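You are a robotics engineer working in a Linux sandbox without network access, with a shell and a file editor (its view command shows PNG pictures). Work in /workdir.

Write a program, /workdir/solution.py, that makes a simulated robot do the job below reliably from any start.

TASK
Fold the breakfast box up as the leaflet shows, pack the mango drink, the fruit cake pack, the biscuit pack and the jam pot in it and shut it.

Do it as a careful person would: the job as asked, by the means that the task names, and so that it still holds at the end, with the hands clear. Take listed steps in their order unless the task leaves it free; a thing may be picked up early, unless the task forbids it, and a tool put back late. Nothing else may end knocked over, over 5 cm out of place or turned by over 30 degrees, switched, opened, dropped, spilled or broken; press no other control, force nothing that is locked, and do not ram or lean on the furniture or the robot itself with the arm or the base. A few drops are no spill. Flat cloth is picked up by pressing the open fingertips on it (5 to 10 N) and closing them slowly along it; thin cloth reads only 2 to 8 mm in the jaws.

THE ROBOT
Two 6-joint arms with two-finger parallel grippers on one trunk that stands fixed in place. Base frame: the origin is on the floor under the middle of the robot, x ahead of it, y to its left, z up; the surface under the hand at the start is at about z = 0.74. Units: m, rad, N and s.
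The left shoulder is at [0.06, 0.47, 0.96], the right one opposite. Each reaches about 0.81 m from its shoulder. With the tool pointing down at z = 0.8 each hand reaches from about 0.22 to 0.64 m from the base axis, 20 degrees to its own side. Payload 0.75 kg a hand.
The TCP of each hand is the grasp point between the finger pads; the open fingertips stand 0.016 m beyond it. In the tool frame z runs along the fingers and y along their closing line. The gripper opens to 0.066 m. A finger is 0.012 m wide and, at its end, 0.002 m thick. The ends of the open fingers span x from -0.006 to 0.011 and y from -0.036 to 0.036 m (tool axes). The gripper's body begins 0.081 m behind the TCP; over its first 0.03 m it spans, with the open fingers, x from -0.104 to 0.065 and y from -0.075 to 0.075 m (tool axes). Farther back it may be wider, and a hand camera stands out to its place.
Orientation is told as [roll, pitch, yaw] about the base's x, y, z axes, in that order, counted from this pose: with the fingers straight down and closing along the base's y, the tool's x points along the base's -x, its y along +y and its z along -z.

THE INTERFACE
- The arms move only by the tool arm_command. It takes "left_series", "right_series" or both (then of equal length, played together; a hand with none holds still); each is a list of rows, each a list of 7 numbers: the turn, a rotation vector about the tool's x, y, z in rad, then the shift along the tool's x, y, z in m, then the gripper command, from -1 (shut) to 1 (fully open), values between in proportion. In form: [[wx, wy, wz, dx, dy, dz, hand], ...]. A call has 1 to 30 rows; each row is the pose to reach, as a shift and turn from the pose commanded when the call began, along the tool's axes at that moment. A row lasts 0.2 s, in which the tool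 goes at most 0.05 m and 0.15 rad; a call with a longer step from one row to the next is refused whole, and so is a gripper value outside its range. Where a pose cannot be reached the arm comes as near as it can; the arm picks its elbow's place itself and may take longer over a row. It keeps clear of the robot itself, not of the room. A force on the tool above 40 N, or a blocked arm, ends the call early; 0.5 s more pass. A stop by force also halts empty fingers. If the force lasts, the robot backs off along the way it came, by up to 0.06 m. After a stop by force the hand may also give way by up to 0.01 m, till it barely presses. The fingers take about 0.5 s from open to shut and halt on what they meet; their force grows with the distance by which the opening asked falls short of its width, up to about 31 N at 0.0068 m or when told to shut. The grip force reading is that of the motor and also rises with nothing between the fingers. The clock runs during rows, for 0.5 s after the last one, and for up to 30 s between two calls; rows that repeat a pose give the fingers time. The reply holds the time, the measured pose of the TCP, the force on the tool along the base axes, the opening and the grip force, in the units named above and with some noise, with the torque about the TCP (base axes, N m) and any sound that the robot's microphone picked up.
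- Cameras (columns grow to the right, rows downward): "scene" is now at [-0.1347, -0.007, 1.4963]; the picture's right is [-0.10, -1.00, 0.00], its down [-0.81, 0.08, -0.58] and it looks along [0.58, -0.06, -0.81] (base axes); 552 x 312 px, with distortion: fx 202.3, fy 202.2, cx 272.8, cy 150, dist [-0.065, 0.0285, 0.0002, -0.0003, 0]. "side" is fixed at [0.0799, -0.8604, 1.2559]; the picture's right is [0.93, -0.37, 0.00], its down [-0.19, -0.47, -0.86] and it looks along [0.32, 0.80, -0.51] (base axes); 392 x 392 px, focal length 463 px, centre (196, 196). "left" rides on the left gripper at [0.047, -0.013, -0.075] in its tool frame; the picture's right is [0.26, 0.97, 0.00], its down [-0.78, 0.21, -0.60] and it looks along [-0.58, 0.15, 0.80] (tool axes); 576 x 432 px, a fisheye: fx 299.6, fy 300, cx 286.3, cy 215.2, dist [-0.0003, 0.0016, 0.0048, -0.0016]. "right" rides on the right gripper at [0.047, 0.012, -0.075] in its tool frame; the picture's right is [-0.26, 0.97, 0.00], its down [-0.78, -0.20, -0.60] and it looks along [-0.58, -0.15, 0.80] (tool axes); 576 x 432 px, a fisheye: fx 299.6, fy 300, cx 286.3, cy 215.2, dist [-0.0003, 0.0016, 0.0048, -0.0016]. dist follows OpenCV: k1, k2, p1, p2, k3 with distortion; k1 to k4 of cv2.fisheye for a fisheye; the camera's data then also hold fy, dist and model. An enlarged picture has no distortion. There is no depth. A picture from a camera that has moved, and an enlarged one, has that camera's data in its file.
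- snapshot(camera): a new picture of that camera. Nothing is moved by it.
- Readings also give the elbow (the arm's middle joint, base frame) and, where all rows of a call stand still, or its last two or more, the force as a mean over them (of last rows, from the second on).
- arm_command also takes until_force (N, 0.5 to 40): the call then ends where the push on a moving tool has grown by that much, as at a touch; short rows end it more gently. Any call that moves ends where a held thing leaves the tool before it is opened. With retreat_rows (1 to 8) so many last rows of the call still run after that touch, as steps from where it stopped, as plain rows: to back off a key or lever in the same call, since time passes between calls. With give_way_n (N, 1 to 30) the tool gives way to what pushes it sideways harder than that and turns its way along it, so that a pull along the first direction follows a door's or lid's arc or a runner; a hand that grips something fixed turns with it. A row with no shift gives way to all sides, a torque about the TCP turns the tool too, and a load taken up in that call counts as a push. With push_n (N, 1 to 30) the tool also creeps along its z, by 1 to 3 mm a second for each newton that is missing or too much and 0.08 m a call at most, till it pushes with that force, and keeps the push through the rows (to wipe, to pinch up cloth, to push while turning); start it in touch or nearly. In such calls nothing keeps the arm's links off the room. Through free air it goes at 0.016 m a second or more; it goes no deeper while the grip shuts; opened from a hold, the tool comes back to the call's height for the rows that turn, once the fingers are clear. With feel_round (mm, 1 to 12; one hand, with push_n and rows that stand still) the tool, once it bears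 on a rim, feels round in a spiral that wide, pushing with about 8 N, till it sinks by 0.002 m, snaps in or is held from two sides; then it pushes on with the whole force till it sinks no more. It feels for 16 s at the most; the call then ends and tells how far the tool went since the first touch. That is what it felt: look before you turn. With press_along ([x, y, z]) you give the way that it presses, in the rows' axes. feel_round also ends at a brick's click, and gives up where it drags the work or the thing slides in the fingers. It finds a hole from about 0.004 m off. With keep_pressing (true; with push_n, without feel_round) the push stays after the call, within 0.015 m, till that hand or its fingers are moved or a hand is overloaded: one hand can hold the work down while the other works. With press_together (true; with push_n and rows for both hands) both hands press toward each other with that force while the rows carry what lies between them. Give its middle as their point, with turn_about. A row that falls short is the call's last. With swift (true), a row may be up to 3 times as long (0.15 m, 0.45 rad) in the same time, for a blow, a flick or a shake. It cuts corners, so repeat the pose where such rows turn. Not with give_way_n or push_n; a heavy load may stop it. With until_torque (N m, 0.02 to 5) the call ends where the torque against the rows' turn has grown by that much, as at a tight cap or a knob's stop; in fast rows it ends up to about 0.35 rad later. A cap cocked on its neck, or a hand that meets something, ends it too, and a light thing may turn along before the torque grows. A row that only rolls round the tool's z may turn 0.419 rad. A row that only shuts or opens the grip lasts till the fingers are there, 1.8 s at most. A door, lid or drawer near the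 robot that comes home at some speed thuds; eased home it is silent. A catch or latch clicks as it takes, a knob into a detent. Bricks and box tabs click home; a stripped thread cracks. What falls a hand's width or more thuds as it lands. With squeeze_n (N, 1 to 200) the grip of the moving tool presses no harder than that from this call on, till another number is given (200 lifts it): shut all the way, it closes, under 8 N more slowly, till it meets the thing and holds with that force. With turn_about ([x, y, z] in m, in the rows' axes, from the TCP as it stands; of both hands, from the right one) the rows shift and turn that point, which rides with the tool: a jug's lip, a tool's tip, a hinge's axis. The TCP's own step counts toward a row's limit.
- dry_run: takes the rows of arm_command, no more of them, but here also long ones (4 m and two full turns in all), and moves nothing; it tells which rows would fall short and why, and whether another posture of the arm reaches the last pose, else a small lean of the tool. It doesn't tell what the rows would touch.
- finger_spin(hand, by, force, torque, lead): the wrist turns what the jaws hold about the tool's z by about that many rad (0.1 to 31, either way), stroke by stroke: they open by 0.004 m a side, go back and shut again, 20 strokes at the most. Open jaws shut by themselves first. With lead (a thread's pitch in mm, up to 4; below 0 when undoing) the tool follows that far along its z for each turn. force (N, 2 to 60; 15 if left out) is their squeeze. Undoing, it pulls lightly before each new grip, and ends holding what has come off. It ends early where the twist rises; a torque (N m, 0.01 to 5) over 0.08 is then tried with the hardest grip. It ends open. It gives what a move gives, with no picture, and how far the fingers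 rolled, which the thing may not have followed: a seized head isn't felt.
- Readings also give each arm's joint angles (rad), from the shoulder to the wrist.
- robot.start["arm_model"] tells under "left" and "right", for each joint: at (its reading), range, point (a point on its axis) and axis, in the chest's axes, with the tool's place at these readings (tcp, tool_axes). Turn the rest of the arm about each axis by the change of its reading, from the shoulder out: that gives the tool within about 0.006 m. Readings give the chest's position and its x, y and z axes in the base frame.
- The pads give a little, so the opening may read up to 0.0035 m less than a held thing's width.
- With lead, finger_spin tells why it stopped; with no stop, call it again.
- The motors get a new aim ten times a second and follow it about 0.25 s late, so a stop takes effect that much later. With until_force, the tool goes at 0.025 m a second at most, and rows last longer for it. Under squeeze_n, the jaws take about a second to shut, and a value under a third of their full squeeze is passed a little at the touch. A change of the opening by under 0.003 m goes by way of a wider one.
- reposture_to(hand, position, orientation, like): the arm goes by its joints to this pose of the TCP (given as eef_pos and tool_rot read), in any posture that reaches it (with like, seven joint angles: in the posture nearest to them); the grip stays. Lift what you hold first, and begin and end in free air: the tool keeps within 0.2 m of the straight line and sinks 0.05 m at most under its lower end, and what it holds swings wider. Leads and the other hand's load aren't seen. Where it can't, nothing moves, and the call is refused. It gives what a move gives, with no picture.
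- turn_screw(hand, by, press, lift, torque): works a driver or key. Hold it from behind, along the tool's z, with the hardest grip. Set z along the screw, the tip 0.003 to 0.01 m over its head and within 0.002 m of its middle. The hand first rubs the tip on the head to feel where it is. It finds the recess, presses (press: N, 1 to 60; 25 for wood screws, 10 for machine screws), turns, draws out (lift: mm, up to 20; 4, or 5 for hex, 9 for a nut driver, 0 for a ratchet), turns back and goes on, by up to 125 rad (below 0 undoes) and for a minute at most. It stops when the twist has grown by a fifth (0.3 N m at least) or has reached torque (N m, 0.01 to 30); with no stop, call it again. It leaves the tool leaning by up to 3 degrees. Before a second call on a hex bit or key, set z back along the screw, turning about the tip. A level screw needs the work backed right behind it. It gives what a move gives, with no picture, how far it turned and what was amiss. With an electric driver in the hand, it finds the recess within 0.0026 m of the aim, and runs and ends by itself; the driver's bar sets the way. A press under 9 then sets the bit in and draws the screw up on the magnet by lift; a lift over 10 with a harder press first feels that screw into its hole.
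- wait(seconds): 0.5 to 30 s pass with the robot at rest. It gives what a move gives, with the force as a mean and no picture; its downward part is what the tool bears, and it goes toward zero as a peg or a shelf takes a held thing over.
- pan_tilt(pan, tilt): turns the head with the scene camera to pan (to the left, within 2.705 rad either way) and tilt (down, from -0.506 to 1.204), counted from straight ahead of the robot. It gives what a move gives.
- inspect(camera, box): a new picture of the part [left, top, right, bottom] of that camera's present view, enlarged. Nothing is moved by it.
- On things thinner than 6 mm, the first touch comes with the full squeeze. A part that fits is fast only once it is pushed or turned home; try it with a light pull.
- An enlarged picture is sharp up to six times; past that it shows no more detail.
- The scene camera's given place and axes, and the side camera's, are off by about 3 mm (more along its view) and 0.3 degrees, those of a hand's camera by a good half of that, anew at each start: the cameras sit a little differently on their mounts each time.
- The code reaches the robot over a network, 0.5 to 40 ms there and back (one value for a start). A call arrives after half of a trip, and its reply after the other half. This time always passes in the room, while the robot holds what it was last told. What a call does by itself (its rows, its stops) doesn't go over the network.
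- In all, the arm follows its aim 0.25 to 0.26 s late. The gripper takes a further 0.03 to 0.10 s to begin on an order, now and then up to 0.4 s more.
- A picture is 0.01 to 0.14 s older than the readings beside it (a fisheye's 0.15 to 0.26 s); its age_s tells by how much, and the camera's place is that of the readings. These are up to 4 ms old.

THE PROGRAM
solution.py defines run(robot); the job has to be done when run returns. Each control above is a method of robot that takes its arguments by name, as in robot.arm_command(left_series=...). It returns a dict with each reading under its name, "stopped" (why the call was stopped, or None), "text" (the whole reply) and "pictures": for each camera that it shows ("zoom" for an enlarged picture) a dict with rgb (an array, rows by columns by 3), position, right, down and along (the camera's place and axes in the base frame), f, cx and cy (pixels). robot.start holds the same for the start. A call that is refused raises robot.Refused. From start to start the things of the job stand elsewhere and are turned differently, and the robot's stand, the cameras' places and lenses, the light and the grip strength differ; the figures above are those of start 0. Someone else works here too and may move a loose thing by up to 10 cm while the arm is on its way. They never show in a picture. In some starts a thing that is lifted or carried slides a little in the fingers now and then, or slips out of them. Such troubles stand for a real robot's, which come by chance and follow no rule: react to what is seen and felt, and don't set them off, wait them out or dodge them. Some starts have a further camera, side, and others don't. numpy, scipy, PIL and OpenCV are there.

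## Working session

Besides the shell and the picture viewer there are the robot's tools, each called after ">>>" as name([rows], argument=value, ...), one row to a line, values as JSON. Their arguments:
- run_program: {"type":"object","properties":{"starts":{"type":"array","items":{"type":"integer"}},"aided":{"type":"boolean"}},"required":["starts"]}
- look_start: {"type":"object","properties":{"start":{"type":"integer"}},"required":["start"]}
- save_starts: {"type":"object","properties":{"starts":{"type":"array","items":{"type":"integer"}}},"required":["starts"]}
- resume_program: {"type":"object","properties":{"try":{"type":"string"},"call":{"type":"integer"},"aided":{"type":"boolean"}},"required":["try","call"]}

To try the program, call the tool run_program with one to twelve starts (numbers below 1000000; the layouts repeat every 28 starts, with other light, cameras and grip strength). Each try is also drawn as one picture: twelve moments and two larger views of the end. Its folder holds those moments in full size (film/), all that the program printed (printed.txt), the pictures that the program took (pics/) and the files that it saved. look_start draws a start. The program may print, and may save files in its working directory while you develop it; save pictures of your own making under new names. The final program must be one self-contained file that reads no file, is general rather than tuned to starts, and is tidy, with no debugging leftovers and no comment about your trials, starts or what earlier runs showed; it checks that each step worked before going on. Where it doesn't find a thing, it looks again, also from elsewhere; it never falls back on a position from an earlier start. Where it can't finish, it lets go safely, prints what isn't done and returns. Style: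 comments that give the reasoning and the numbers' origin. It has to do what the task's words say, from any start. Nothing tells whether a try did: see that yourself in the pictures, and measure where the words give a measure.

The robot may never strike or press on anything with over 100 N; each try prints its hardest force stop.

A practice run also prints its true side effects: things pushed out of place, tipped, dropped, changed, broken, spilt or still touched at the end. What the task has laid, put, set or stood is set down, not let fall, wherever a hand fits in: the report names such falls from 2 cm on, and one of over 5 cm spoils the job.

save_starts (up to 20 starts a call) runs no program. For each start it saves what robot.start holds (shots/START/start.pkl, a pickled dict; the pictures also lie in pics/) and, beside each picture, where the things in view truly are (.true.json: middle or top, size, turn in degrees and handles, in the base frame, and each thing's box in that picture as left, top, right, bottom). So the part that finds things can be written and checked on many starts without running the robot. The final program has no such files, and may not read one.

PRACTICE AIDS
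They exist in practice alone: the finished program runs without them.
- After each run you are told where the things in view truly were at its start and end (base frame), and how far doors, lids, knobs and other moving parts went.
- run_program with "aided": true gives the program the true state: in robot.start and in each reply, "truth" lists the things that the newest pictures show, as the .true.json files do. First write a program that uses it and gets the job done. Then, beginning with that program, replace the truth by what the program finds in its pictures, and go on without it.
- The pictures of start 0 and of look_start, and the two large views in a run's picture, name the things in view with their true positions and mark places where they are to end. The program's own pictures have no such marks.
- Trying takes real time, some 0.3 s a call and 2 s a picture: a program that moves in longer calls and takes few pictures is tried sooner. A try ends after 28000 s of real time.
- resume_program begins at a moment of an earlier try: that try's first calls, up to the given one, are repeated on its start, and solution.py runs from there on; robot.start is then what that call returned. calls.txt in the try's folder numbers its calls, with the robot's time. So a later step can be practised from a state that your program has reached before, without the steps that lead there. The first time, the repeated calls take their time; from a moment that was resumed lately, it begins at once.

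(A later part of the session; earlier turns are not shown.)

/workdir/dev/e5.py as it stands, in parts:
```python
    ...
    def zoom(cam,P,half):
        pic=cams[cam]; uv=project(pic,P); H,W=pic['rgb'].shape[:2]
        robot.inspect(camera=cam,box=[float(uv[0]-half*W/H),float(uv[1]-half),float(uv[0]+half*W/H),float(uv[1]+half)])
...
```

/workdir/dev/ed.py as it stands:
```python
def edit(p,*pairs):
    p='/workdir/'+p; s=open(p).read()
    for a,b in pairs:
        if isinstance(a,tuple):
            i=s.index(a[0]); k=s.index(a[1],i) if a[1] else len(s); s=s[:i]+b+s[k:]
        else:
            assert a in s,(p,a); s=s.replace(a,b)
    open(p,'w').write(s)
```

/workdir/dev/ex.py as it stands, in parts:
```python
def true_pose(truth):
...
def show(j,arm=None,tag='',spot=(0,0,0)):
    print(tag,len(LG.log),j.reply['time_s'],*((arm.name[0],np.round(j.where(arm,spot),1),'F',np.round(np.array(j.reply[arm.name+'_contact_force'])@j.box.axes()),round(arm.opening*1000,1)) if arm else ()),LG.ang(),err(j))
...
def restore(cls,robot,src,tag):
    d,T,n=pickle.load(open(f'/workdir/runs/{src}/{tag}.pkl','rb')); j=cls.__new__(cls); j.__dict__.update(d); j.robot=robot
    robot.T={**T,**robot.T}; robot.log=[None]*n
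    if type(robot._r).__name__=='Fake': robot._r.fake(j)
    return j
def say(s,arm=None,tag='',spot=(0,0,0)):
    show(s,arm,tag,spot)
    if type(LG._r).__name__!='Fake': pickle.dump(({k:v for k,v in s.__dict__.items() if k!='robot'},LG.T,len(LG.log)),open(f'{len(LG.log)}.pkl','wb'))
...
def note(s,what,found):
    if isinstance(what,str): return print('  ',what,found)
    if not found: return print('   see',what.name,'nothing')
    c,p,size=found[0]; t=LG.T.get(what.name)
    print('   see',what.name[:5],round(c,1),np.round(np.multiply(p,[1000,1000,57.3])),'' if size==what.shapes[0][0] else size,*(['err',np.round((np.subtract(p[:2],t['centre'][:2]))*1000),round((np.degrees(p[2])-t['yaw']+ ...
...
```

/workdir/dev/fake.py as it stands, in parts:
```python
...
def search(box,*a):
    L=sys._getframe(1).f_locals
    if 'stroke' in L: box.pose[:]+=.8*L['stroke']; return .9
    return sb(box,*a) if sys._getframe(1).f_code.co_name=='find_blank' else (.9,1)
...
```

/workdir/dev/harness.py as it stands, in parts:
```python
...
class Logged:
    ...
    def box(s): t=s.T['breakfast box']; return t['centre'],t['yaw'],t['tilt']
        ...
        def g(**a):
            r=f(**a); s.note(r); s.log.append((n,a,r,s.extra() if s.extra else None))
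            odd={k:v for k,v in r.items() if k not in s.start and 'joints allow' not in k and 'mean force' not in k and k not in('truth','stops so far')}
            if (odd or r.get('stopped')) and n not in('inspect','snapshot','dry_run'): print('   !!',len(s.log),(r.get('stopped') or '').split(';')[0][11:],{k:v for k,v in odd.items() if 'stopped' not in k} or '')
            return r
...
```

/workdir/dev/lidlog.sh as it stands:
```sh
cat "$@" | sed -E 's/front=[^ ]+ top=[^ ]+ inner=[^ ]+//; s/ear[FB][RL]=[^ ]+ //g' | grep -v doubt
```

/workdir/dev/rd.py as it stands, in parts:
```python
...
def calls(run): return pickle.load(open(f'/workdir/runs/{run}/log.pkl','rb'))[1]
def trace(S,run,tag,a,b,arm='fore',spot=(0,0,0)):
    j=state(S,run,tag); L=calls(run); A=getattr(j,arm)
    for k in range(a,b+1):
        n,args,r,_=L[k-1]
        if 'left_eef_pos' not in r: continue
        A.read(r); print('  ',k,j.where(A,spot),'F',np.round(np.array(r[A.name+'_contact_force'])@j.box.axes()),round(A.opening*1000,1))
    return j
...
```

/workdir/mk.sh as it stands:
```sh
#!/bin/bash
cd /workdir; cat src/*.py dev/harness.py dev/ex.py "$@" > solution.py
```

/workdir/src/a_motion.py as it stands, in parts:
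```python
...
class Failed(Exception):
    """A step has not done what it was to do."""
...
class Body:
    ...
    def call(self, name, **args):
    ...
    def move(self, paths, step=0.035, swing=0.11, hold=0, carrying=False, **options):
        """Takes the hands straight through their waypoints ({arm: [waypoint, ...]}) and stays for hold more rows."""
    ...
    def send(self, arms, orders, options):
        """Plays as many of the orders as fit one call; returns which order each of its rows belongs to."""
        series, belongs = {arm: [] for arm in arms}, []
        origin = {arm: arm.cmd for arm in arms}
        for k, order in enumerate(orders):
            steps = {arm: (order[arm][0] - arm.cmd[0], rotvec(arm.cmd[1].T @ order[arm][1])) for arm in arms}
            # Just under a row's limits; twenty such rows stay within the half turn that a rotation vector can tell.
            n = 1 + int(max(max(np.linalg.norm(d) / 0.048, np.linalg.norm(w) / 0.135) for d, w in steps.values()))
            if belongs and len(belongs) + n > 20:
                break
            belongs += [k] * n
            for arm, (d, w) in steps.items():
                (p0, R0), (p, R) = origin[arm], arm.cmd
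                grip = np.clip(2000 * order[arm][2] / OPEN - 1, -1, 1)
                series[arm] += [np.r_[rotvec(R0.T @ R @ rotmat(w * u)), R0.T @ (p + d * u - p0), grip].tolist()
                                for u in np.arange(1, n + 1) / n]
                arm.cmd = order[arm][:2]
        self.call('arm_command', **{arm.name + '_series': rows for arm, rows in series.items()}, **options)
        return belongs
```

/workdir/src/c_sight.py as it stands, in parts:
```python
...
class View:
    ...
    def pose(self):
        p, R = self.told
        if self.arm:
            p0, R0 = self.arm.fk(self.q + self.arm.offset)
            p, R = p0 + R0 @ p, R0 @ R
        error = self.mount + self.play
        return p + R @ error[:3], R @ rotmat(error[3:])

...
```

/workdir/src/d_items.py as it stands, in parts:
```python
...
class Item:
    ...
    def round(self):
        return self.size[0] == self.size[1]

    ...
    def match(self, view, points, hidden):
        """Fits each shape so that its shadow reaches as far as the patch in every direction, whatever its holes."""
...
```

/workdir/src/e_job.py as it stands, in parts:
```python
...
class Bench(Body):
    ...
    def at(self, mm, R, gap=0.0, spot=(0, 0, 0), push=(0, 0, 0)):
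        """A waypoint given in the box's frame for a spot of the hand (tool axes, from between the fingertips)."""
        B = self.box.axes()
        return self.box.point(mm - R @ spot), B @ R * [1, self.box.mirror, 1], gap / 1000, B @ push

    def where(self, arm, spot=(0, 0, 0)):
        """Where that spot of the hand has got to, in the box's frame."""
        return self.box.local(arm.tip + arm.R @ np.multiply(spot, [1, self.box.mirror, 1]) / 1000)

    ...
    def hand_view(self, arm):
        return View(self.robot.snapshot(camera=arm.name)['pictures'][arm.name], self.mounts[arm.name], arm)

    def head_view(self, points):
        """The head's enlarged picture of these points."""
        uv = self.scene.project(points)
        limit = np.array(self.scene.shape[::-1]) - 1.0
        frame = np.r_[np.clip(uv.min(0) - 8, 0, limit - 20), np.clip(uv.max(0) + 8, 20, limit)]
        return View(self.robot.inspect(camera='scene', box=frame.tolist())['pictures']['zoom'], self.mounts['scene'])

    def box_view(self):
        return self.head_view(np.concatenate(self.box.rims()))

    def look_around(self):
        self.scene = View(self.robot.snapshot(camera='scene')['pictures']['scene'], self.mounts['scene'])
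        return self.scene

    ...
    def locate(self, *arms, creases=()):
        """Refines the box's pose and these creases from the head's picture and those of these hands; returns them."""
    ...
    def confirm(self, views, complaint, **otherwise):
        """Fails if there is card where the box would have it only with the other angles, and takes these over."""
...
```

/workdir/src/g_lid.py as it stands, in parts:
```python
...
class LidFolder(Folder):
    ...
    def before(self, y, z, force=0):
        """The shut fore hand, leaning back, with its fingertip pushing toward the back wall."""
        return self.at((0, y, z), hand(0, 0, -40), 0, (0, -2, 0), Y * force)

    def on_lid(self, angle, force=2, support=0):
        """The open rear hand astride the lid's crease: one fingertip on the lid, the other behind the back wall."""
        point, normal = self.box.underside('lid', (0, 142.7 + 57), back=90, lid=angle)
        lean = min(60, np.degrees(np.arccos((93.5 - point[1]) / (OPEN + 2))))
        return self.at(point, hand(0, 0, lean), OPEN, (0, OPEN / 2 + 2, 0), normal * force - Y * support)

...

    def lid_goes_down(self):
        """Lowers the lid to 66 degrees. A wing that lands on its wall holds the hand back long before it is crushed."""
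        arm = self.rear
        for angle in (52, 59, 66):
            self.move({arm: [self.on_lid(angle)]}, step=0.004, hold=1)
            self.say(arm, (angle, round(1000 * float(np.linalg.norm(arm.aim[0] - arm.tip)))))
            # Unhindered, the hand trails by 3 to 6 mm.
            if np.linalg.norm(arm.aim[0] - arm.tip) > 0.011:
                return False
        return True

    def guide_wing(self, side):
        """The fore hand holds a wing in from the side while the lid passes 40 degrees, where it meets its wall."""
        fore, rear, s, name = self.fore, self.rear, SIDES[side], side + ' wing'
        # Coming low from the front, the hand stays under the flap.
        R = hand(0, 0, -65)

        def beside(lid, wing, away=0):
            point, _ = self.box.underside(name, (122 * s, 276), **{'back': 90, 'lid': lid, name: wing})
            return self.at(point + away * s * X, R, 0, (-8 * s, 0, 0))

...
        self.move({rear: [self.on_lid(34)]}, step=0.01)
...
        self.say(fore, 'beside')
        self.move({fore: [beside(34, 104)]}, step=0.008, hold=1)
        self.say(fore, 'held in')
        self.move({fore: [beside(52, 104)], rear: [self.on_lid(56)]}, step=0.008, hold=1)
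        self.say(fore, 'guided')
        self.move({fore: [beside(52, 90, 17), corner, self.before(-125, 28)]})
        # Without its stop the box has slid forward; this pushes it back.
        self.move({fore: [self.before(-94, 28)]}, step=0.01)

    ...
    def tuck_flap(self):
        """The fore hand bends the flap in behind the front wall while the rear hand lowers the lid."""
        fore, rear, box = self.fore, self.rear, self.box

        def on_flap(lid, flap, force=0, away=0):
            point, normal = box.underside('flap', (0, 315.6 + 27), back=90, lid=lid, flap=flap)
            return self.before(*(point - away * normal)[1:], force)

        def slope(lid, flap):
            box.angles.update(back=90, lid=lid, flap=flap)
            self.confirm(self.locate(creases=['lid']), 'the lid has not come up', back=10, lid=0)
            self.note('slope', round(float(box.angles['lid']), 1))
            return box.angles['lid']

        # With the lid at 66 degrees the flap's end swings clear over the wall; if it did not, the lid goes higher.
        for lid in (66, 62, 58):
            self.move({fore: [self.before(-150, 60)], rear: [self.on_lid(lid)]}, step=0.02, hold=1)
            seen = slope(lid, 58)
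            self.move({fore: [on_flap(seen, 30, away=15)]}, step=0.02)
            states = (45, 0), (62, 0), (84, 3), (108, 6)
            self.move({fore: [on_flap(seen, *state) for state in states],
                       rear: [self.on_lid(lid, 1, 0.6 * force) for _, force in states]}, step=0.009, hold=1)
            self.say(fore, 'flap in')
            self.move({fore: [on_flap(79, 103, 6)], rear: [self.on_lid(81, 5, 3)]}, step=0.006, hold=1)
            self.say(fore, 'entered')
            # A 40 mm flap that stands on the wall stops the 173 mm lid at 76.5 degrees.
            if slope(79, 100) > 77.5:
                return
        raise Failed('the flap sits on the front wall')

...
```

```bash
cd /workdir && dev/lidlog.sh runs/073_start119/dev.txt | sed -E 's/side[RL]=[^ ]+ //g' | sed -n 7,16p; cat runs/068_start11[23]/printed.txt; sed -n 25,75p runs/068_start112/calls.txt | sed 's/arm_command/a/; s/ s / /' | tr '\n' ';'; echo; sed -n 25,85p runs/068_start113/calls.txt | sed 's/arm_command/a/; s/ s / /' | tr '\n' ';'; sed -n 1,135p src/f_fold.py
```

```text
beside 374 648.0 l [-116.7  -10.6  139.7] F [ 7. -5.  2.] 0.0  back=90.4 lid=27.6 flap=59.0 wingR=90.1 wingL=86.4 err[ 2.9 -4.7  0.3]
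held in 375 649.5 l [-92.6 -10.2 140.8] F [-7.  4. -3.] 0.0  back=90.4 lid=27.4 flap=59.0 wingR=90.1 wingL=88.0 err[ 2.8 -4.9  0.5]
guided 376 651.5 l [-92.7 -34.3 105.2] F [-2.  2.  2.] 0.0  back=90.5 lid=44.0 flap=59.0 wingR=90.1 wingL=88.4 err[ 0.9 -9.8  0.9]
(52, 2) 379 656.3 r [ 0.3 73.  63.2] F [-3. -0.  5.] 66.0  back=90.5 lid=44.3 flap=59.0? wingR=90.1 wingL=88.2 err[ 0.7 -6.3  0.5]
(59, 3) 380 657.5 r [ 1.  71.9 58.1] F [-0.  2. -2.] 66.0  back=90.5 lid=53.4 flap=59.0 wingR=90.1 wingL=88.8 err[ 0.6 -6.4  0.5]
(66, 3) 381 658.6 r [ 0.9 69.6 53.6] F [4. 5. 4.] 66.0  back=90.5 lid=63.1 flap=59.0 wingR=90.1 wingL=88.8 err[ 0.6 -6.1  0.5]
   located (179, 0.014, {'lid': 66})
   slope 65.7
flap in 385 664.2 l [  0.9 -73.3  94. ] F [ 5. -9.  3.] 0.0  back=90.0 lid=68.5 flap=109.6 wingR=90.1 wingL=88.8 err[ 3.  -0.4  0. ]
entered 386 666.3 l [  1.1 -81.2  54.5] F [-3. -3.  1.] 0.0  back=90.5 lid=81.4 flap=103.4 wingR=90.1 wingL=88.5 err[ 3.  -0.4  0. ]
Trying again: stopped in row 4 (right hand): the force on the tool passed its limit at 40 N (the readings are from after the stop).
The box is folded, packed and shut.
Trying again: stopped in row 4 (left hand): the force on the tool passed its limit at 41 N (the readings are from after the stop).
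The box is folded, packed and shut.
25 27.6 snapshot;26 27.8 inspect;27 27.9 inspect;28 28.1 inspect;29 28.4 inspect;30 28.5 inspect;31 33.5 a;32 33.5 snapshot;33 34.6 a;34 34.6 snapshot;35 37.5 a;36 40.6 a;37 41.8 a;38 46.3 a;39 47.7 a;40 48.8 a;41 50.3 a;42 51.9 a;43 51.9 snapshot;44 55.9 a;45 55.9 snapshot;46 56.9 a;47 56.9 snapshot;48 59.6 a;49 62.5 a;50 63.7 a;51 67.2 a;52 68.4 a;53 70.6 a;54 72.1 a;55 72.1 snapshot;56 76.8 a;57 78.4 a;58 79.3 a;59 79.3 snapshot;60 79.4 inspect;61 81.7 a;62 83.0 a;63 85.0 a;64 88.9 a;65 89.7 reposture_to;66 90.4 reposture_to;67 91.5 pan_tilt;68 92.5 wait;69 92.5 snapshot;70 97.4 a;71 99.5 a;72 100.5 a;73 100.5 snapshot;74 100.6 inspect;75 103.7 a;
25 28.9 snapshot;26 29.1 inspect;27 29.4 inspect;28 29.6 inspect;29 29.8 inspect;30 29.9 inspect;31 33.1 a;32 33.1 snapshot;33 34.1 a;34 34.2 snapshot;35 37.3 a;36 41.2 a;37 42.4 a;38 46.1 a;39 47.3 a;40 48.4 a;41 50.0 a;42 50.0 snapshot;43 54.7 a;44 55.6 a;45 57.2 a;46 58.1 a;47 58.1 snapshot;48 58.2 inspect;49 60.5 a;50 62.1 a;51 63.0 a;52 63.1 snapshot;53 63.1 inspect;54 65.4 a;55 67.0 a;56 67.9 a;57 67.9 snapshot;58 68.0 inspect;59 70.3 a;60 71.6 a;61 72.6 a;62 72.6 snapshot;63 72.7 inspect;64 77.4 a;65 81.6 a;66 84.3 a;67 84.3 inspect;68 84.4 snapshot;69 86.0 a;70 87.3 a;71 89.5 a;72 91.6 a;73 93.3 a;74 95.5 a;75 96.6 a;76 98.6 a;77 103.0 a;78 103.8 reposture_to;79 104.5 reposture_to;80 105.6 pan_tilt;81 106.6 wait;82 106.6 snapshot;83 111.5 a;84 112.9 a;85 113.8 a;

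# ---------------------------------------------------------------------- leaflet, steps 2 to 5: sides, ears, front

# Where the box lies for work on each side, and for packing: ahead, toward its front (m) and turned (degrees). The
# far side has to come within reach, and the near side must leave room for a hand before the plate of the arms.
PLACES = {'far': (0.374, 0.062, 10), 'near': (0.445, 0.04, 0), 'packing': (0.395, 0.02, 0)}


class Folder(Bench):
    """Folds the tray. A crease springs back to about 0.6 of the largest angle that it has been bent to."""

    def place(self, x, y, turned):
        """The box's pose with the middle of its base x ahead and y toward its front, turned by so many degrees."""
        box = self.box
        yaw = np.radians(90 + (90 + turned) * box.mirror)
        return np.array([x, y * box.mirror, yaw + np.round((box.pose[2] - yaw) / (2 * np.pi)) * 2 * np.pi])

    def slide(self, goal, leeway=1):
        """Drags the blank to this pose under a fingertip of each hand, in short strokes, as the fingers slip on it."""
        box = self.box

        def finger(arm, spot, pose, force=0, up=0):
            tip = box.point((*spot, CARD + up), pose)
            return tip, hand(105 * arm.side, -5, 8 * arm.side), 0.0, -UP * force

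        def ease(arm, spot, stroke):
            # A good spot stays on the card if the finger slips, has table under it (the blank's near edge may
            # overhang), keeps off the leaflet, is within reach, and lies far from the other finger.
            ends = [finger(arm, spot, pose) for pose in (box.pose, box.pose + stroke)]
            ahead = ends[0][0][0]
            x, y, _ = box.local(0.25 * ends[0][0] + 0.75 * ends[1][0])
            on_card = min(80 - abs(x), y + 197, 356 - y) / 70
            on_table = 10 * (ahead - box.point((0, 70, 0))[0]) + 0.3
            return (min(0.15, on_card, on_table, 2 * (0.58 - ahead), *(arm.margin(*end[:2]) for end in ends))
                    + abs(spot[1]) / 1e4 - abs(spot[0]) / 1e5)

        spots = [(x, y) for x in range(-60, 61, 20) for y in (-175, -120, -60, 120, 180, 240, 300, 335)]
        for strokes in range(14):
            missing = goal - box.pose
            self.note('missing', np.round(missing * [1000, 1000, 57.3]))
            if (abs(missing) < leeway * np.array([0.005, 0.008, 0.03])).all():
                return
            # A fifth more for the slip, and no more than 7 cm at a finger that is 0.25 m from the middle.
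            stroke = missing * min(1.2, 0.07 / (np.linalg.norm(missing[:2]) + 0.25 * abs(missing[2])))
            onto, along = {}, {}
            for arm in self.arms:
                _, spot = max((ease(arm, spot, stroke), spot) for spot in spots if spot[1] * self.way(arm) > 0)
                onto[arm] = [finger(arm, spot, box.pose, force, up) for force, up in ((0, 10), (0, 0), (10, 0))]
                path = [finger(arm, spot, box.pose + stroke * u, 10) for u in (0.25, 0.5, 0.75, 1)]
                # The table's friction takes half of the 10 N that press the card on it.
                drag = 5 * unit(path[-1][0] - path[0][0])
                along[arm] = [(tip, R, gap, push + drag) for tip, R, gap, push in path]
            self.travel(onto, height=15 if strokes and not any(box.angles.values()) else 90)
            self.move(along, step=0.012)
            self.move({arm: [self.raised(arm, 15)] for arm in self.arms})
            search_box(box, self.look_around(), box.pose[2] + stroke[2] * np.linspace(0, 1, 6))
            self.locate()
        raise Failed('the box does not slide')

    def hold(self, arm, y, force, standby=0):
        """Pins the base with the heel of this hand's fingertips, leaning away; the other hand waits at that heading."""
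        other, R = self.other(arm), hand(-85 * self.way(arm)) @ spin(Y, 25)
        self.travel({arm: [self.at((-15, y, z), R, 0, (-5, 0, 0), -UP * f)
                           for z, f in ((12, 0), (CARD, 0), (CARD, force))],
                     other: [self.at((0, 260 * self.way(other), 100), hand(standby))]})

    def settle(self, arm, rows=0):
        """Makes up for what the card has pushed the soft arm off its aim, by 0.7 of its stiffness at a time."""
        for _ in range(2):
            self.move({arm: [(*arm.aim, arm.gap, arm.push + (arm.aim[0] - arm.tip) * 700)]}, hold=rows)

    def expect_card(self, arm, name):
        """Card in the shut fingers reads about 2 mm."""
        self.say(arm, 'has ' + name)
        if arm.opening < 0.001:
            raise Failed(f'the {name} is not between the fingers')

    def lift_edge(self, arm, name, crease, edge, along, heading, push):
        """Raises a flat panel to 72 degrees with one finger; returns the spot of the finger that it then leans on.

        No fingertip fits under card that lies on the table. So one corner of it pushes on the card's edge and rises
        by a few mm, taking the edge along by friction, while the finger tips to keep its other corner on the table.
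        That corner then swings in under the edge and follows the edge's arc.
        """
        _, hinge, way, _ = PANELS[crease]
        edge, inward = np.array([*edge, 0.0]), -np.array([*way, 0.0])
        radius = np.dot(edge[:2] - hinge, way)
        upright = hand(heading)
        face = upright.T @ (-OPEN / 2 * inward)
        corner = face + upright.T @ (5 * along)

        def axes(lean, pitch, yaw):
            return (spin(np.cross(along, inward), yaw) @ spin(np.cross(inward, UP), lean)
                    @ spin(np.cross(along, UP), pitch) @ upright)

        def walk(depth, z, lean=11, pitch=-3, yaw=12, share=1.0, down=0):
            return self.at(edge + depth * inward + (floor + z) * UP, axes(lean, pitch, yaw), OPEN, corner,
                           inward * share * push - UP * down)

        # Pitching by 23 degrees lifts one corner of a 12 mm finger by 4.5 mm; further tries lift less, and more.
        floor, lift = 0, (4.5, 3, 6)[self.tries % 3]
        self.travel({arm: [walk(-7.5, 50, share=0)] * 2}, height=self.headroom())
        self.locate(arm)
        self.move({arm: [walk(-7.5, z, share=0) for z in (8, 3)] + [walk(-7.5, 0, share=0, down=3)]})
        self.move({arm: [walk(1, 0, share=0.1, down=4), walk(1, 0, down=3), walk(1, 0, down=2)]}, step=0.005)
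        self.say(arm, 'felt', corner)
        # The finger now rests on the table, which tells its height better than the cameras do.
        floor = np.clip(self.where(arm, corner)[2], -3, 1.5)
        self.move({arm: [walk(1, 0.55 * lift, pitch=8), walk(1, lift, pitch=20)]}, swing=0.06)
        self.move({arm: [walk(1, lift, 13, 20, -4), walk(1, lift, 22, 20, -8)]}, swing=0.06)
        self.say(arm, 'hooked', corner)
        self.move({arm: [walk(1 + radius * (1 - np.cos(a)), radius * np.sin(a), 22, 20, -8)
                         for a in np.radians([14, 21, 28])]}, step=0.004)
        self.say(arm, 'arc', corner)
        # The crease has given way by now; the finger comes upright and slides down behind the panel.
        path = []
        for angle, over, lean, pitch, share in ((36, 6, 22, 15, 0.8), (46, 12, 22, 10, 0.6), (58, 17, 20, 5, 0.5),
                                                (72, 18, 15, 0, 0.4)):
            R = axes(lean, pitch, -0.4 * pitch)
            tip = self.box.folded(name, edge, **{crease: angle}) + R[:, 2] * over
            path.append(self.at(tip, R, OPEN, face, inward * share * push))
        self.move({arm: path}, step=0.008)
        self.say(arm, 'up', face)
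        return face

    def fold_side(self, side):
        """Bends a side to 131 degrees, so that it rests at 75; the finger works at its front end, clear of the hold."""
        s, name, arm = SIDES[side], side + ' side', self.fore
        y, (ahead, aside, turned) = -62, PLACES[side]
        # Where the table ends just beyond the card, the finger catches on its edge; 14 mm nearer, the card overhangs.
        self.slide(self.place(ahead - 0.014 * (self.tries % 2), aside, turned))
        # The friction under 26 N withstands the 10 N that push on the edge.
        self.hold(self.rear, 38, 26, standby=-60 * s)
        face = self.lift_edge(arm, name, name, (146.5 * s, y), -s * Y, -90 * s, 10)
```

```bash
cd /workdir && python3 - <<'E'
import sys; sys.path.insert(0,'dev')
from ed import edit
edit('src/g_lid.py',
('''        def slope(lid, flap):
            box.angles.update(back=90, lid=lid, flap=flap)
            self.confirm(self.locate(creases=['lid']), 'the lid has not come up', back=10, lid=0)
            self.note('slope', round(float(box.angles['lid']), 1))
            return box.angles['lid']

''',''),
('seen = slope(lid, 58)','seen = self.lid_angle(lid)'),('if slope(79, 100)','if self.lid_angle(79, flap=100)'),
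('''    def lid_goes_down(self):''','''    def lid_angle(self, expected, flap=58):
        """How far the lid is over, as the head sees it while the back wall is held upright."""
        self.box.angles.update(back=90, lid=expected, flap=flap)
        self.confirm(self.locate(creases=['lid']), 'the lid has not come up', back=10, lid=0)
        self.note('slope', round(float(self.box.angles['lid']), 1))
        return self.box.angles['lid']

    def lid_goes_down(self):'''),
('(122 * s, 276)','(115 * s, 276)'),
('''        self.move({fore: [self.before(-150, 60), corner, beside(34, 90, 17)]})''','''        seen = self.lid_angle(30)
        corner = self.at((115 * s, -150, 110), R)
        self.move({fore: [self.before(-150, 60), corner, beside(seen, 90, 17)]})'''),
('''        corner = self.at((115 * s, -150, 110), R)
        self.move({rear: [self.on_lid(34)]}, step=0.01)''','''        self.move({rear: [self.on_lid(34)]}, step=0.01, hold=1)'''),
('[beside(34, 104)]','[beside(seen, 108)]'),
('[beside(52, 104)], rear: [self.on_lid(56)]','[beside(50, 108)], rear: [self.on_lid(56)]'),
('beside(52, 90, 17)','beside(50, 90, 17)'))
from rd import *
import glob
rows=[]
for d in sorted(glob.glob('runs/06[679]_*')):
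    run=d[5:]
    try: L=calls(run)
    except Exception as e: continue
    lines=[l.split() for l in open(d+'/dev.txt')]
    tags={}
    import re
    for l in open(d+'/dev.txt'):
        m=re.match(r'^(\S.*?) (\d+) \d+\.\d ',l)
        if m: tags.setdefault(int(m.group(2)),m.group(1))
    for k,e in enumerate(L):
        if not e or 'left_contact_force' not in e[2]: continue
        f=max(np.linalg.norm(e[2][a+'_contact_force']) for a in('left','right') if a+'_series' in e[1]) if e[0]=='arm_command' else 0
        if f>27:
            nx=min(t for t in tags if t>=k+1) if max(tags)>k else 0
            rows.append((f'{tags.get(nx)}-{min(nx-k-1,4)}',round(f)))
from collections import defaultdict
D=defaultdict(list)
for t,f in rows: D[t].append(f)
for t in D: print(t,len(D[t]),sorted(D[t])[-8:])
E
sed -n 135,150p src/f_fold.py
```

```text
felt-4 40 [33, 33, 33, 33, 34, 34, 35, 37]
braced-1 29 [31, 31, 32, 33, 33, 33, 34, 34]
seated-0 14 [29, 30, 30, 31, 32, 32, 33, 34]
home-0 35 [32, 32, 32, 32, 33, 34, 34, 36]
far front ear-4 2 [29, 31]
near front ear-4 16 [31, 31, 32, 32, 32, 33, 33, 34]
bent-1 1 [29]
bent-0 1 [33]
(95, 6)-0 2 [33, 36]
72-0 1 [36]
73-0 1 [35]
96-0 1 [27]
98-0 1 [28]
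braced-4 1 [33]
        face = self.lift_edge(arm, name, name, (146.5 * s, y), -s * Y, -90 * s, 10)

        def behind(angle, radius=38, force=0):
            point, normal = self.box.underside(name, ((96.5 + radius) * s, y), **{name: angle})
            return self.at(point, hand(-90 * s, 0, -12), OPEN, face, normal * force)

        self.move({arm: [behind(92, force=5)]}, step=0.015)
        self.box.angles[name] = 88
        self.locate(creases=[name])
        self.move({arm: [behind(112, force=6), behind(131, force=6)]}, step=0.015)
        self.settle(arm, 10)
        self.say(arm, 'over', face)
        self.box.angles[name] = 128
        self.confirm([self.box_view()], f'the {name} still lies flat', **{name: 0})
        self.move({arm: [behind(95), behind(62), behind(62, 70)]}, step=0.02)
        self.box.angles[name] = 75
```

```bash
cd /workdir && cat > dev/e22.py <<'E'
def experiment(robot):
    n=re.search(r'start(\d+)',os.getcwd()).group(1)
    j=restore(Job,robot,'069_start'+n,'fold_side7')
    print({k:v for k,v in robot.start.items() if 'contact' in k or 'stopped' in k or 'joint a' in k})
    j.call('wait',seconds=0.5)
    j.look_around(); j.box.pose[:]=true_pose(list(LG.T[n] for n in LG.seen)); j.box_view(); j.hand_view(j.fore)
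    j.head_view(j.fore.tip+np.array([[-.06,-.08,0],[.06,.08,.05]]))
    show(j,j.rear,'rear'); show(j,j.fore,'fore'); print(LG.box())
E
./mk.sh dev/e22.py; grep -A8 -m1 "^felt" runs/069_start113/dev.txt | cut -c1-200
```

```text
felt 65 83.4 l [146.2 -64.9  -0.9] F [10. -6.  6.] 66.0  err[2.4 1.7 0. ]
hooked 67 87.7 l [146.8 -63.7   2.5] F [ 4.  4. -4.] 66.0 sideR=4.3 err[2.4 1.7 0. ]
arc 68 89.4 l [144.  -63.6  16.3] F [ 9. -2. -7.] 66.0 sideR=20.0 err[2.  1.7 0.2]
up 69 91.6 l [114.1 -60.2  29.1] F [ 7. -0. -2.] 66.0 sideR=59.0 err[-0.2  2.2  1.2]
   located (191, 0.008, {'near side': 89})
over 74 99.9 l [ 71.5 -61.7  29.2] F [ 9. -3.  3.] 66.0 sideR=134.9 earBR=-1.2 earFR=-1.2 err[ 4. -0. -0.]
   doubt ({'near side': 0}, 0, 9091)
MARK fold_side7 76 101.7 sideR=77.6 earBR=-1.4 earFR=-1.4 err[ 4.  0. -0.]
   missing [-79.  20.  12.]
```

>>> resume_program(try="068_start113", call=74, aided=true)

```text
start 113: the program ran to its end; ended at 97 s after 5 calls; force stops 0; side effects: hk box is still touched; picture: runs/074_start113/film.png
truly, at the start (base frame, m): breakfast box middle [0.453, 0.088, 0.741], turned 153.0 degrees; mango drink middle [0.408, 0.4, 0.756], turned 78.0 degrees; breakfast box inside top [0.452, 0.086, 0.743], turned 153.0 degrees; fruit cake pack middle [0.591, 0.446, 0.756], turned -105.0 degrees; biscuit pack middle [0.472, -0.266, 0.753], turned -144.0 degrees; jam pot middle [0.45, -0.42, 0.757], turned -70.0 degrees; breakfast box right side middle [0.345, 0.144, 0.741], turned to 0.0 degrees (shut 90.0, open 0.0); breakfast box right front ear middle [0.399, 0.248, 0.741], turned to -0.0 degrees (shut 90.0, open 0.0); breakfast box front wall middle [0.507, 0.192, 0.741], turned to -0.0 degrees (shut 90.0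, open 0.0); breakfast box wall top middle [0.52, 0.218, 0.741], turned to -0.0 degrees (shut 90.0, open 0.0); breakfast box right back ear middle [0.291, 0.04, 0.741], turned to 0.0 degrees (shut 90.0, open 0.0); breakfast box inner wall middle [0.534, 0.243, 0.741], turned to -0.0 degrees (shut 90.0, open 0.0); breakfast box right lid wing middle [0.247, -0.067, 0.741], turned to 0.0 degrees (shut 90.0, open 0.0); breakfast box back wall middle [0.399, -0.016, 0.741], turned to -0.0 degrees (shut 90.0, open 0.0); breakfast box lid middle [0.348, -0.116, 0.741], turned to -0.0 degrees (shut 90.0, open 0.0); breakfast box lid flap middle [0.298, -0.211, 0.741], turned to 0.0 degrees (shut 90.0, open 0.0)
truly, at the end (base frame, m): breakfast box middle [0.442, 0.042, 0.741], turned -180.0 degrees; mango drink middle [0.408, 0.4, 0.756], turned 78.0 degrees; breakfast box inside top [0.442, 0.04, 0.743], turned -180.0 degrees; fruit cake pack middle [0.591, 0.446, 0.756], turned -105.0 degrees; biscuit pack middle [0.478, -0.521, 0.753], turned 180.0 degrees; jam pot middle [0.45, -0.42, 0.757], turned -70.0 degrees; breakfast box right front ear middle [0.32, 0.159, 0.742], turned to 0.0 degrees (shut 90.0, open 0.0); breakfast box right side middle [0.32, 0.042, 0.742], turned to 0.1 degrees (shut 90.0, open 0.0); breakfast box back wall middle [0.442, -0.075, 0.741], turned to 0.1 degrees (shut 90.0, open 0.0); breakfast box left side middle [0.564, 0.042, 0.742], turned to 0.2 degrees (shut 90.0, open 0.0); breakfast box left back ear middle [0.564, -0.075, 0.742], turned to 0.1 degrees (shut 90.0, open 0.0); breakfast box front wall middle [0.442, 0.159, 0.742], turned to 0.0 degrees (shut 90.0, open 0.0); breakfast box right back ear middle [0.32, -0.075, 0.742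], turned to 0.2 degrees (shut 90.0, open 0.0); breakfast box wall top middle [0.442, 0.188, 0.742], turned to -0.0 degrees (shut 90.0, open 0.0); breakfast box inner wall middle [0.442, 0.217, 0.742], turned to 0.0 degrees (shut 90.0, open 0.0); breakfast box lid middle [0.442, -0.187, 0.742], turned to -0.1 degrees (shut 90.0, open 0.0)
truly, parts that move: breakfast box right side turns from 90 (shut) to 0 (open) degrees: 0 at the start, 0 to 0.1 on the way, 0.1 at the end; breakfast box right front ear turns from 90 (shut) to 0 (open) degrees: -0 at the start, -0 to -0 on the way, 0 at the end; breakfast box front wall turns from 90 (shut) to 0 (open) degrees: -0 at the start, -0 to -0 on the way, 0 at the end; breakfast box wall top turns from 90 (shut) to 0 (open) degrees: -0 at the start, -0.1 to -0 on the way, -0 at the end; breakfast box right back ear turns from 90 (shut) to 0 (open) degrees: 0 at the start, 0 to 0.2 on the way, 0.2 at the end; breakfast box inner wall turns from 90 (shut) to 0 (open) degrees: -0 at the start, -0 to 0.1 on the way, 0 at the end; breakfast box right lid wing turns from 90 (shut) to 0 (open) degrees: 0 at the start, 0 to 0.3 on the way, 0.3 at the end; breakfast box back wall turns from 90 (shut) to 0 (open) degrees: -0 at the start, -0.1 to 0.1 on the way, 0.1 at the end
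```

```bash
cd /workdir && cat runs/074_start113/dev.txt | cut -c1-420; python3 - <<'E'
import cv2,numpy as np,glob
ims=[]
for f in sorted(glob.glob('runs/074_start113/pics/*.png'))[-3:]:
    im=cv2.imread(f); s=min(600/im.shape[1],400/im.shape[0]); im=cv2.resize(im,None,fx=s,fy=s,interpolation=cv2.INTER_CUBIC)
    c=np.zeros((400,600,3),np.uint8); c[:im.shape[0],:im.shape[1]]=im; ims.append(c)
cv2.imwrite('pics/g.png',np.hstack(ims))
E
grep -h "^\(hooked\|arc\|up\) " runs/06[679]_*/dev.txt | awk '{print}' | sed -E 's/ F \[([^]]*)\].*/ | \1/' | python3 -c "
import sys,re,numpy as np
from collections import defaultdict
D=defaultdict(list)
for l in sys.stdin:
    t=l.split()[0]; p=np.fromstring(re.search(r'\[([^]]*)\]',l).group(1),sep=' ')
    k='front' if p[1]<-100 else 'near' if p[0]>0 else 'far'
    D[t,k].append(p[2])
for k in sorted(D): print(k,len(D[k]),np.round(np.sort(D[k])[:6],1),np.round(np.median(D[k]),1),max(D[k]))
"
```

```text
{'stopped': None, 'left_contact_force': [-26.1, -6.6, -7.8], 'left_joint angles': [1.049, 0.646, 0.0, 1.702, -0.295, 0.805, -0.36], 'right_contact_force': [1.3, 0.3, 26.1], 'right_joint angles': [0.766, 1.031, 0.0, 0.97, 0.401, 0.939, 2.023]}
rear 81 96.5 r [-16.3  36.7   2.5] F [-0.  1. 28.] 0.0  err[0. 0. 0.]
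fore 81 96.5 l [121.  -63.6   1.6] F [ 27.   7. -14.] 66.1  err[0. 0. 0.]
([0.442, 0.042, 0.741], -180.0, 0)
('arc', 'far') 22 [13.2 13.3 13.6 13.7 13.7 13.8] 15.5 17.5
('arc', 'front') 24 [45.9 45.9 46.  46.2 46.4 46.7] 47.8 50.4
('arc', 'near') 25 [12.2 14.2 14.3 14.5 14.6 14.8] 16.3 22.7
('hooked', 'far') 22 [2.  2.1 2.1 2.2 2.4 2.4] 3.1 4.0
('hooked', 'front') 24 [2.2 2.5 2.6 2.7 2.7 2.7] 3.4 4.6
('hooked', 'near') 25 [-3.2 -3.2  0.9  1.   1.7  1.8] 3.0 4.9
('up', 'far') 22 [29.2 29.2 29.4 31.2 31.4 31.6] 31.8 33.4
('up', 'front') 24 [80.  80.7 81.3 81.5 81.6 81.6] 82.3 83.0
('up', 'near') 25 [21.5 24.  24.9 27.5 27.9 28.1] 29.2 30.6
```

View /workdir/pics/g.png

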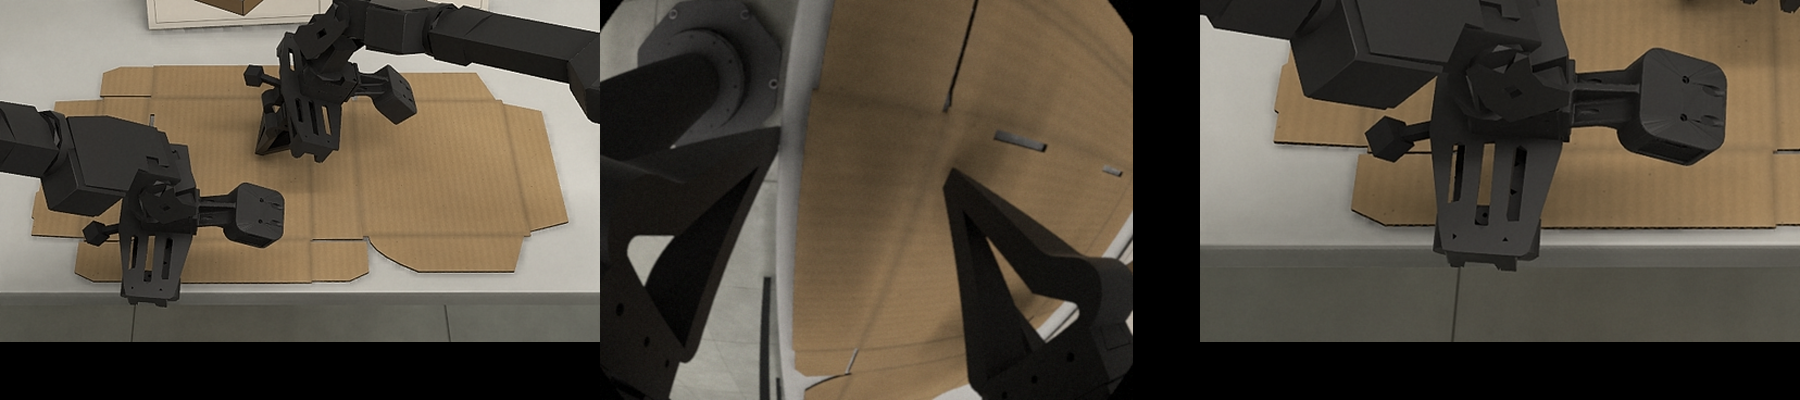

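```bash
cd /workdir && python3 - <<'E'
import sys; sys.path.insert(0,'dev')
from ed import edit
edit('src/f_fold.py',
('''        self.say(arm, 'arc', corner)
''','''        self.say(arm, 'arc', corner)
        # The stiffest crease lets the finger rise by 12 mm; one that stays lower would go on to tug at the table.
        if self.where(arm, corner)[2] < 8:
            raise Failed("the finger has caught on the table's edge")
'''))
E
./mk.sh dev/e22.py
```

```text
(no output)
```

>>> resume_program(try="068_start112", call=62, aided=true)

```text
start 112: the program ran to its end; ended at 84 s after 5 calls; force stops 1, the hardest at 40 N; side effects: hk box lid is still touched; picture: runs/075_start112/film.png
truly, at the start (base frame, m): breakfast box middle [0.427, 0.033, 0.741], turned 153.0 degrees; mango drink middle [0.417, 0.458, 0.756], turned -59.0 degrees; breakfast box inside top [0.426, 0.031, 0.743], turned 153.0 degrees; fruit cake pack middle [0.487, 0.315, 0.756], turned 129.0 degrees; biscuit pack middle [0.303, -0.462, 0.753], turned 128.0 degrees; jam pot middle [0.486, -0.341, 0.757], turned 38.0 degrees; breakfast box right front ear middle [0.371, 0.192, 0.741], turned to -0.0 degrees (shut 90.0, open 0.0); breakfast box right side middle [0.318, 0.087, 0.741], turned to 0.0 degrees (shut 90.0, open 0.0); breakfast box front wall middle [0.48, 0.138, 0.741], turned to -0.0 degrees (shut 90.0, open 0.0); breakfast box wall top middle [0.492, 0.163, 0.741], turned to -0.0 degrees (shut 90.0, open 0.0); breakfast box inner wall middle [0.505, 0.189, 0.741], turned to -0.0 degrees (shut 90.0, open 0.0); breakfast box lid middle [0.324, -0.172, 0.741], turned to 0.0 degrees (shut 90.0, open 0.0); breakfast box left lid wing middle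 [0.423, -0.225, 0.741], turned to 0.0 degrees (shut 90.0, open 0.0); breakfast box back wall middle [0.374, -0.072, 0.741], turned to -0.0 degrees (shut 90.0, open 0.0); breakfast box lid flap middle [0.276, -0.268, 0.741], turned to 0.0 degrees (shut 90.0, open 0.0); breakfast box left back ear middle [0.484, -0.126, 0.741], turned to 0.0 degrees (shut 90.0, open 0.0)
truly, at the end (base frame, m): breakfast box middle [0.441, 0.044, 0.742], turned 168.0 degrees; mango drink middle [0.417, 0.458, 0.756], turned -59.0 degrees; breakfast box inside top [0.44, 0.042, 0.743], turned 168.0 degrees; fruit cake pack middle [0.518, 0.373, 0.756], turned 180.0 degrees; biscuit pack middle [0.303, -0.462, 0.753], turned 128.0 degrees; jam pot middle [0.474, -0.433, 0.757], turned -61.0 degrees; breakfast box inner wall middle [0.478, 0.214, 0.742], turned to 0.1 degrees (shut 90.0, open 0.0); breakfast box wall top middle [0.472, 0.187, 0.742], turned to -0.1 degrees (shut 90.0, open 0.0); breakfast box lid middle [0.391, -0.18, 0.741], turned to 0.1 degrees (shut 90.0, open 0.0); breakfast box front wall middle [0.466, 0.158, 0.742], turned to 0.0 degrees (shut 90.0, open 0.0); breakfast box back wall middle [0.415, -0.071, 0.742], turned to -0.1 degrees (shut 90.0, open 0.0); breakfast box left lid wing middle [0.5, -0.207, 0.742], turned to 0.2 degrees (shut 90.0, open 0.0); breakfast box left back ear middle [0.535, -0.096, 0.742], turned to 0.1 degrees (shut 90.0, open 0.0); breakfast box right front ear middle [0.347, 0.185, 0.742], turned to 0.0 degrees (shut 90.0, open 0.0); breakfast box right lid wing middle [0.281, -0.159, 0.742], turned to 0.4 degrees (shut 90.0, open 0.0); breakfast box left front ear middle [0.585, 0.132, 0.742], turned to 0.0 degrees (shut 90.0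, open 0.0)
truly, parts that move: breakfast box right front ear turns from 90 (shut) to 0 (open) degrees: -0 at the start, -0 to -0 on the way, 0 at the end; breakfast box right side turns from 90 (shut) to 0 (open) degrees: 0 at the start, 0 to 0 on the way, 0 at the end; breakfast box front wall turns from 90 (shut) to 0 (open) degrees: -0 at the start, -0 to -0 on the way, 0 at the end; breakfast box wall top turns from 90 (shut) to 0 (open) degrees: -0 at the start, -0.1 to -0 on the way, -0.1 at the end; breakfast box inner wall turns from 90 (shut) to 0 (open) degrees: -0 at the start, -0 to 0.1 on the way, 0.1 at the end; breakfast box lid turns from 90 (shut) to 0 (open) degrees: 0 at the start, 0 to 0.1 on the way, 0.1 at the end; breakfast box left lid wing turns from 90 (shut) to 0 (open) degrees: 0 at the start, 0 to 0.2 on the way, 0.2 at the end; breakfast box back wall turns from 90 (shut) to 0 (open) degrees: -0 at the start, -0.1 to -0 on the way, -0.1 at the end
```

```bash
cd /workdir && cat runs/075_start112/dev.txt | cut -c1-520; python3 - <<'E'
import cv2,numpy as np,glob,sys,re
ims=[]
for f in ['runs/068_start112/pics/'+sorted(x.split('/')[-1] for x in glob.glob('runs/068_start112/pics/06*zoom.png'))[-1], sorted(glob.glob('runs/075_start112/pics/*.png'))[-3]]:
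    im=cv2.imread(f); s=min(700/im.shape[1],400/im.shape[0]); im=cv2.resize(im,None,fx=s,fy=s,interpolation=cv2.INTER_CUBIC)
    c=np.zeros((400,700,3),np.uint8); c[:im.shape[0],:im.shape[1]]=im; ims.append(c)
cv2.imwrite('pics/g.png',np.hstack(ims))
sys.path.insert(0,'dev')
from rd import *
out=[]
for d in sorted(glob.glob('runs/06[679]_*')):
    try: L=calls(d[5:])
    except Exception: continue
    for k in range(5,len(L)-2):
        if L[k] and L[k][0]=='arm_command' and L[k+1][0]=='arm_command' and L[k+2][0]=='snapshot' and L[k+2][1]['camera']=='scene' and len(L[k+1][1].get('left_series',[0]*9))<4:
            for a in('left','right'):
                F=np.array(L[k][2][a+'_contact_force']); out.append((round(np.linalg.norm(F)),d[5:],k+1,a,np.round(F).tolist(),np.round(L[k-1][2][a+'_contact_force']).tolist(),np.round(L[k][2][a+'_eef_pos'],2).tolist()))
print(len(out),np.percentile([o[0] for o in out],[10,50,90,100]))
for o in sorted(out)[-5:]: print(o)
for o in out:
    if o[1]=='069_start112' and o[2]<75: print(o)
E
```

```text
{'stopped': 'stopped in row 4 (right hand): the force on the tool passed its limit at 40 N (the readings are from after the stop); the commanded pose is now the measured one', 'left_contact_force': [-7.3, 2.9, 1.6], 'left_joint angles': [0.518, 0.661, 0.0, 1.634, 0.126, 0.717, -0.862], 'right_contact_force': [4.8, 3.8, 2.3], 'right_joint angles': [0.705, 0.675, 0.0, 1.625, 0.108, 0.695, -0.679], 'stopped in row 4 (right hand)': 'the force on the tool passed its limit at 40 N (the readings are from after the stop); 
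rear 94 84.1 r [-21.3 181.6   3.8] F [-4. -4.  3.] 0.0 sideR=77.2? err[0. 0. 0.]
fore 94 84.1 l [   4.7 -174.6    7.2] F [ 7. -1.  2.] 0.0 sideR=77.2? err[0. 0. 0.]
([0.441, 0.044, 0.742], 168.0, 0)Traceback (most recent call last):
  File "<stdin>", line 3, in <module>
IndexError: list index out of range
```

View /workdir/pics/g.png

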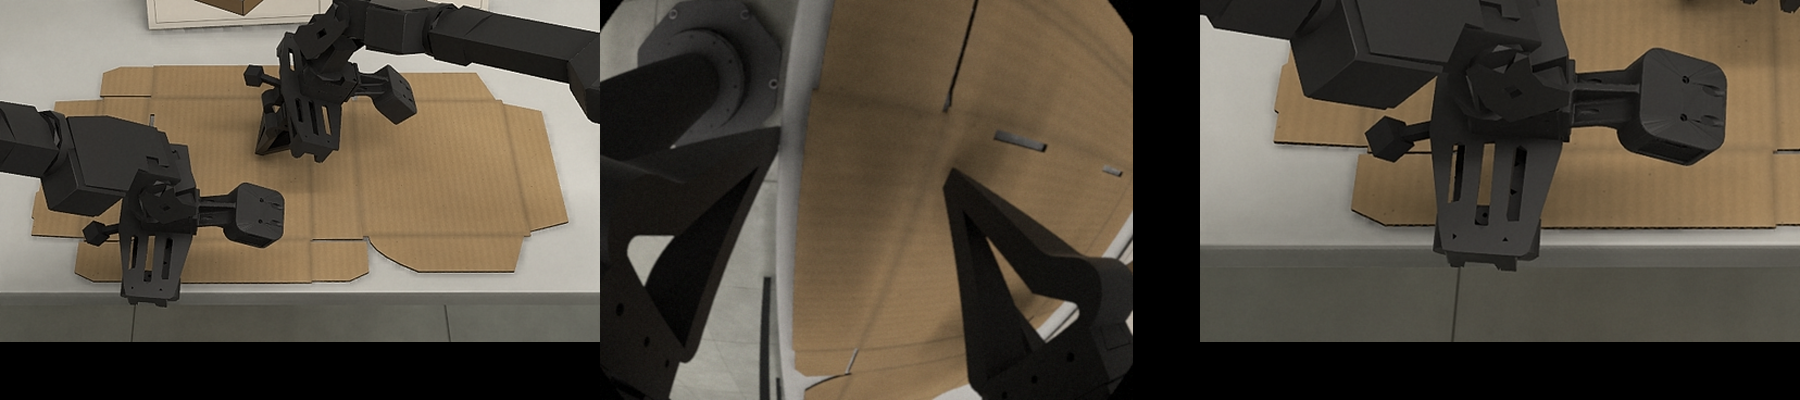

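```bash
cd /workdir && cat > dev/slidestat.py <<'E'
import glob,sys
sys.path.insert(0,'dev')
from rd import *
out=[]
for d in sorted(glob.glob(f'runs/{sys.argv[1]}_*')):
    try: L=calls(d[5:])
    except Exception: continue
    for k in range(5,len(L)-2):
        if L[k] and L[k][0]=='arm_command' and L[k+1][0]=='arm_command' and L[k+2][0]=='snapshot' and L[k+2][1]['camera']=='scene' and len(L[k+1][1].get('left_series',[0]*9))<4:
            for a in('left','right'):
                F=np.array(L[k][2][a+'_contact_force']); out.append((round(np.linalg.norm(F)),d[5:],k+1,a,np.round(F).tolist(),np.round(L[k-1][2][a+'_contact_force']).tolist(),np.round(1000*np.subtract(L[k][2][a+'_eef_pos'],L[k-1][2][a+'_eef_pos'])).tolist()))
print(len(out),np.percentile([o[0] for o in out],[10,50,90,100]))
for o in sorted(out)[-6:]: print(o)
for o in out:
    if o[1]=='069_start112' and o[2]<75: print(o)
E
python3 dev/slidestat.py '06[679]'
```

```text
364 [11. 18. 22. 33.]
(24, '067_start74', 142, 'left', [-14.0, 6.0, 19.0], [-1.0, 0.0, 23.0], [60.0, -4.0, -0.0])
(24, '067_start76', 163, 'left', [-14.0, 6.0, 19.0], [-2.0, 3.0, 18.0], [36.0, -4.0, 0.0])
(24, '067_start77', 60, 'right', [-12.0, -5.0, 19.0], [2.0, 2.0, 22.0], [43.0, -12.0, -0.0])
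(24, '069_start112', 63, 'right', [-14.0, -6.0, 19.0], [2.0, 2.0, 22.0], [50.0, 2.0, 0.0])
(25, '069_start112', 149, 'left', [-14.0, 7.0, 20.0], [1.0, 1.0, 18.0], [46.0, -11.0, -0.0])
(33, '066_start69', 228, 'left', [-22.0, -4.0, 24.0], [2.0, -2.0, 21.0], [17.0, 18.0, -0.0])
(13, '069_start112', 58, 'left', [11.0, -5.0, 6.0], [1.0, 1.0, 17.0], [-34.0, 17.0, 0.0])
(20, '069_start112', 58, 'right', [-12.0, -4.0, 15.0], [4.0, 3.0, 20.0], [34.0, 4.0, 0.0])
(14, '069_start112', 63, 'left', [12.0, -2.0, 8.0], [-4.0, 4.0, 16.0], [-40.0, 8.0, 0.0])
(24, '069_start112', 63, 'right', [-14.0, -6.0, 19.0], [2.0, 2.0, 22.0], [50.0, 2.0, 0.0])
(12, '069_start112', 68, 'left', [10.0, -2.0, 7.0], [-2.0, 2.0, 18.0], [-24.0, -3.0, 0.0])
(23, '069_start112', 68, 'right', [-13.0, -2.0, 19.0], [0.0, 1.0, 24.0], [28.0, -2.0, 0.0])
```

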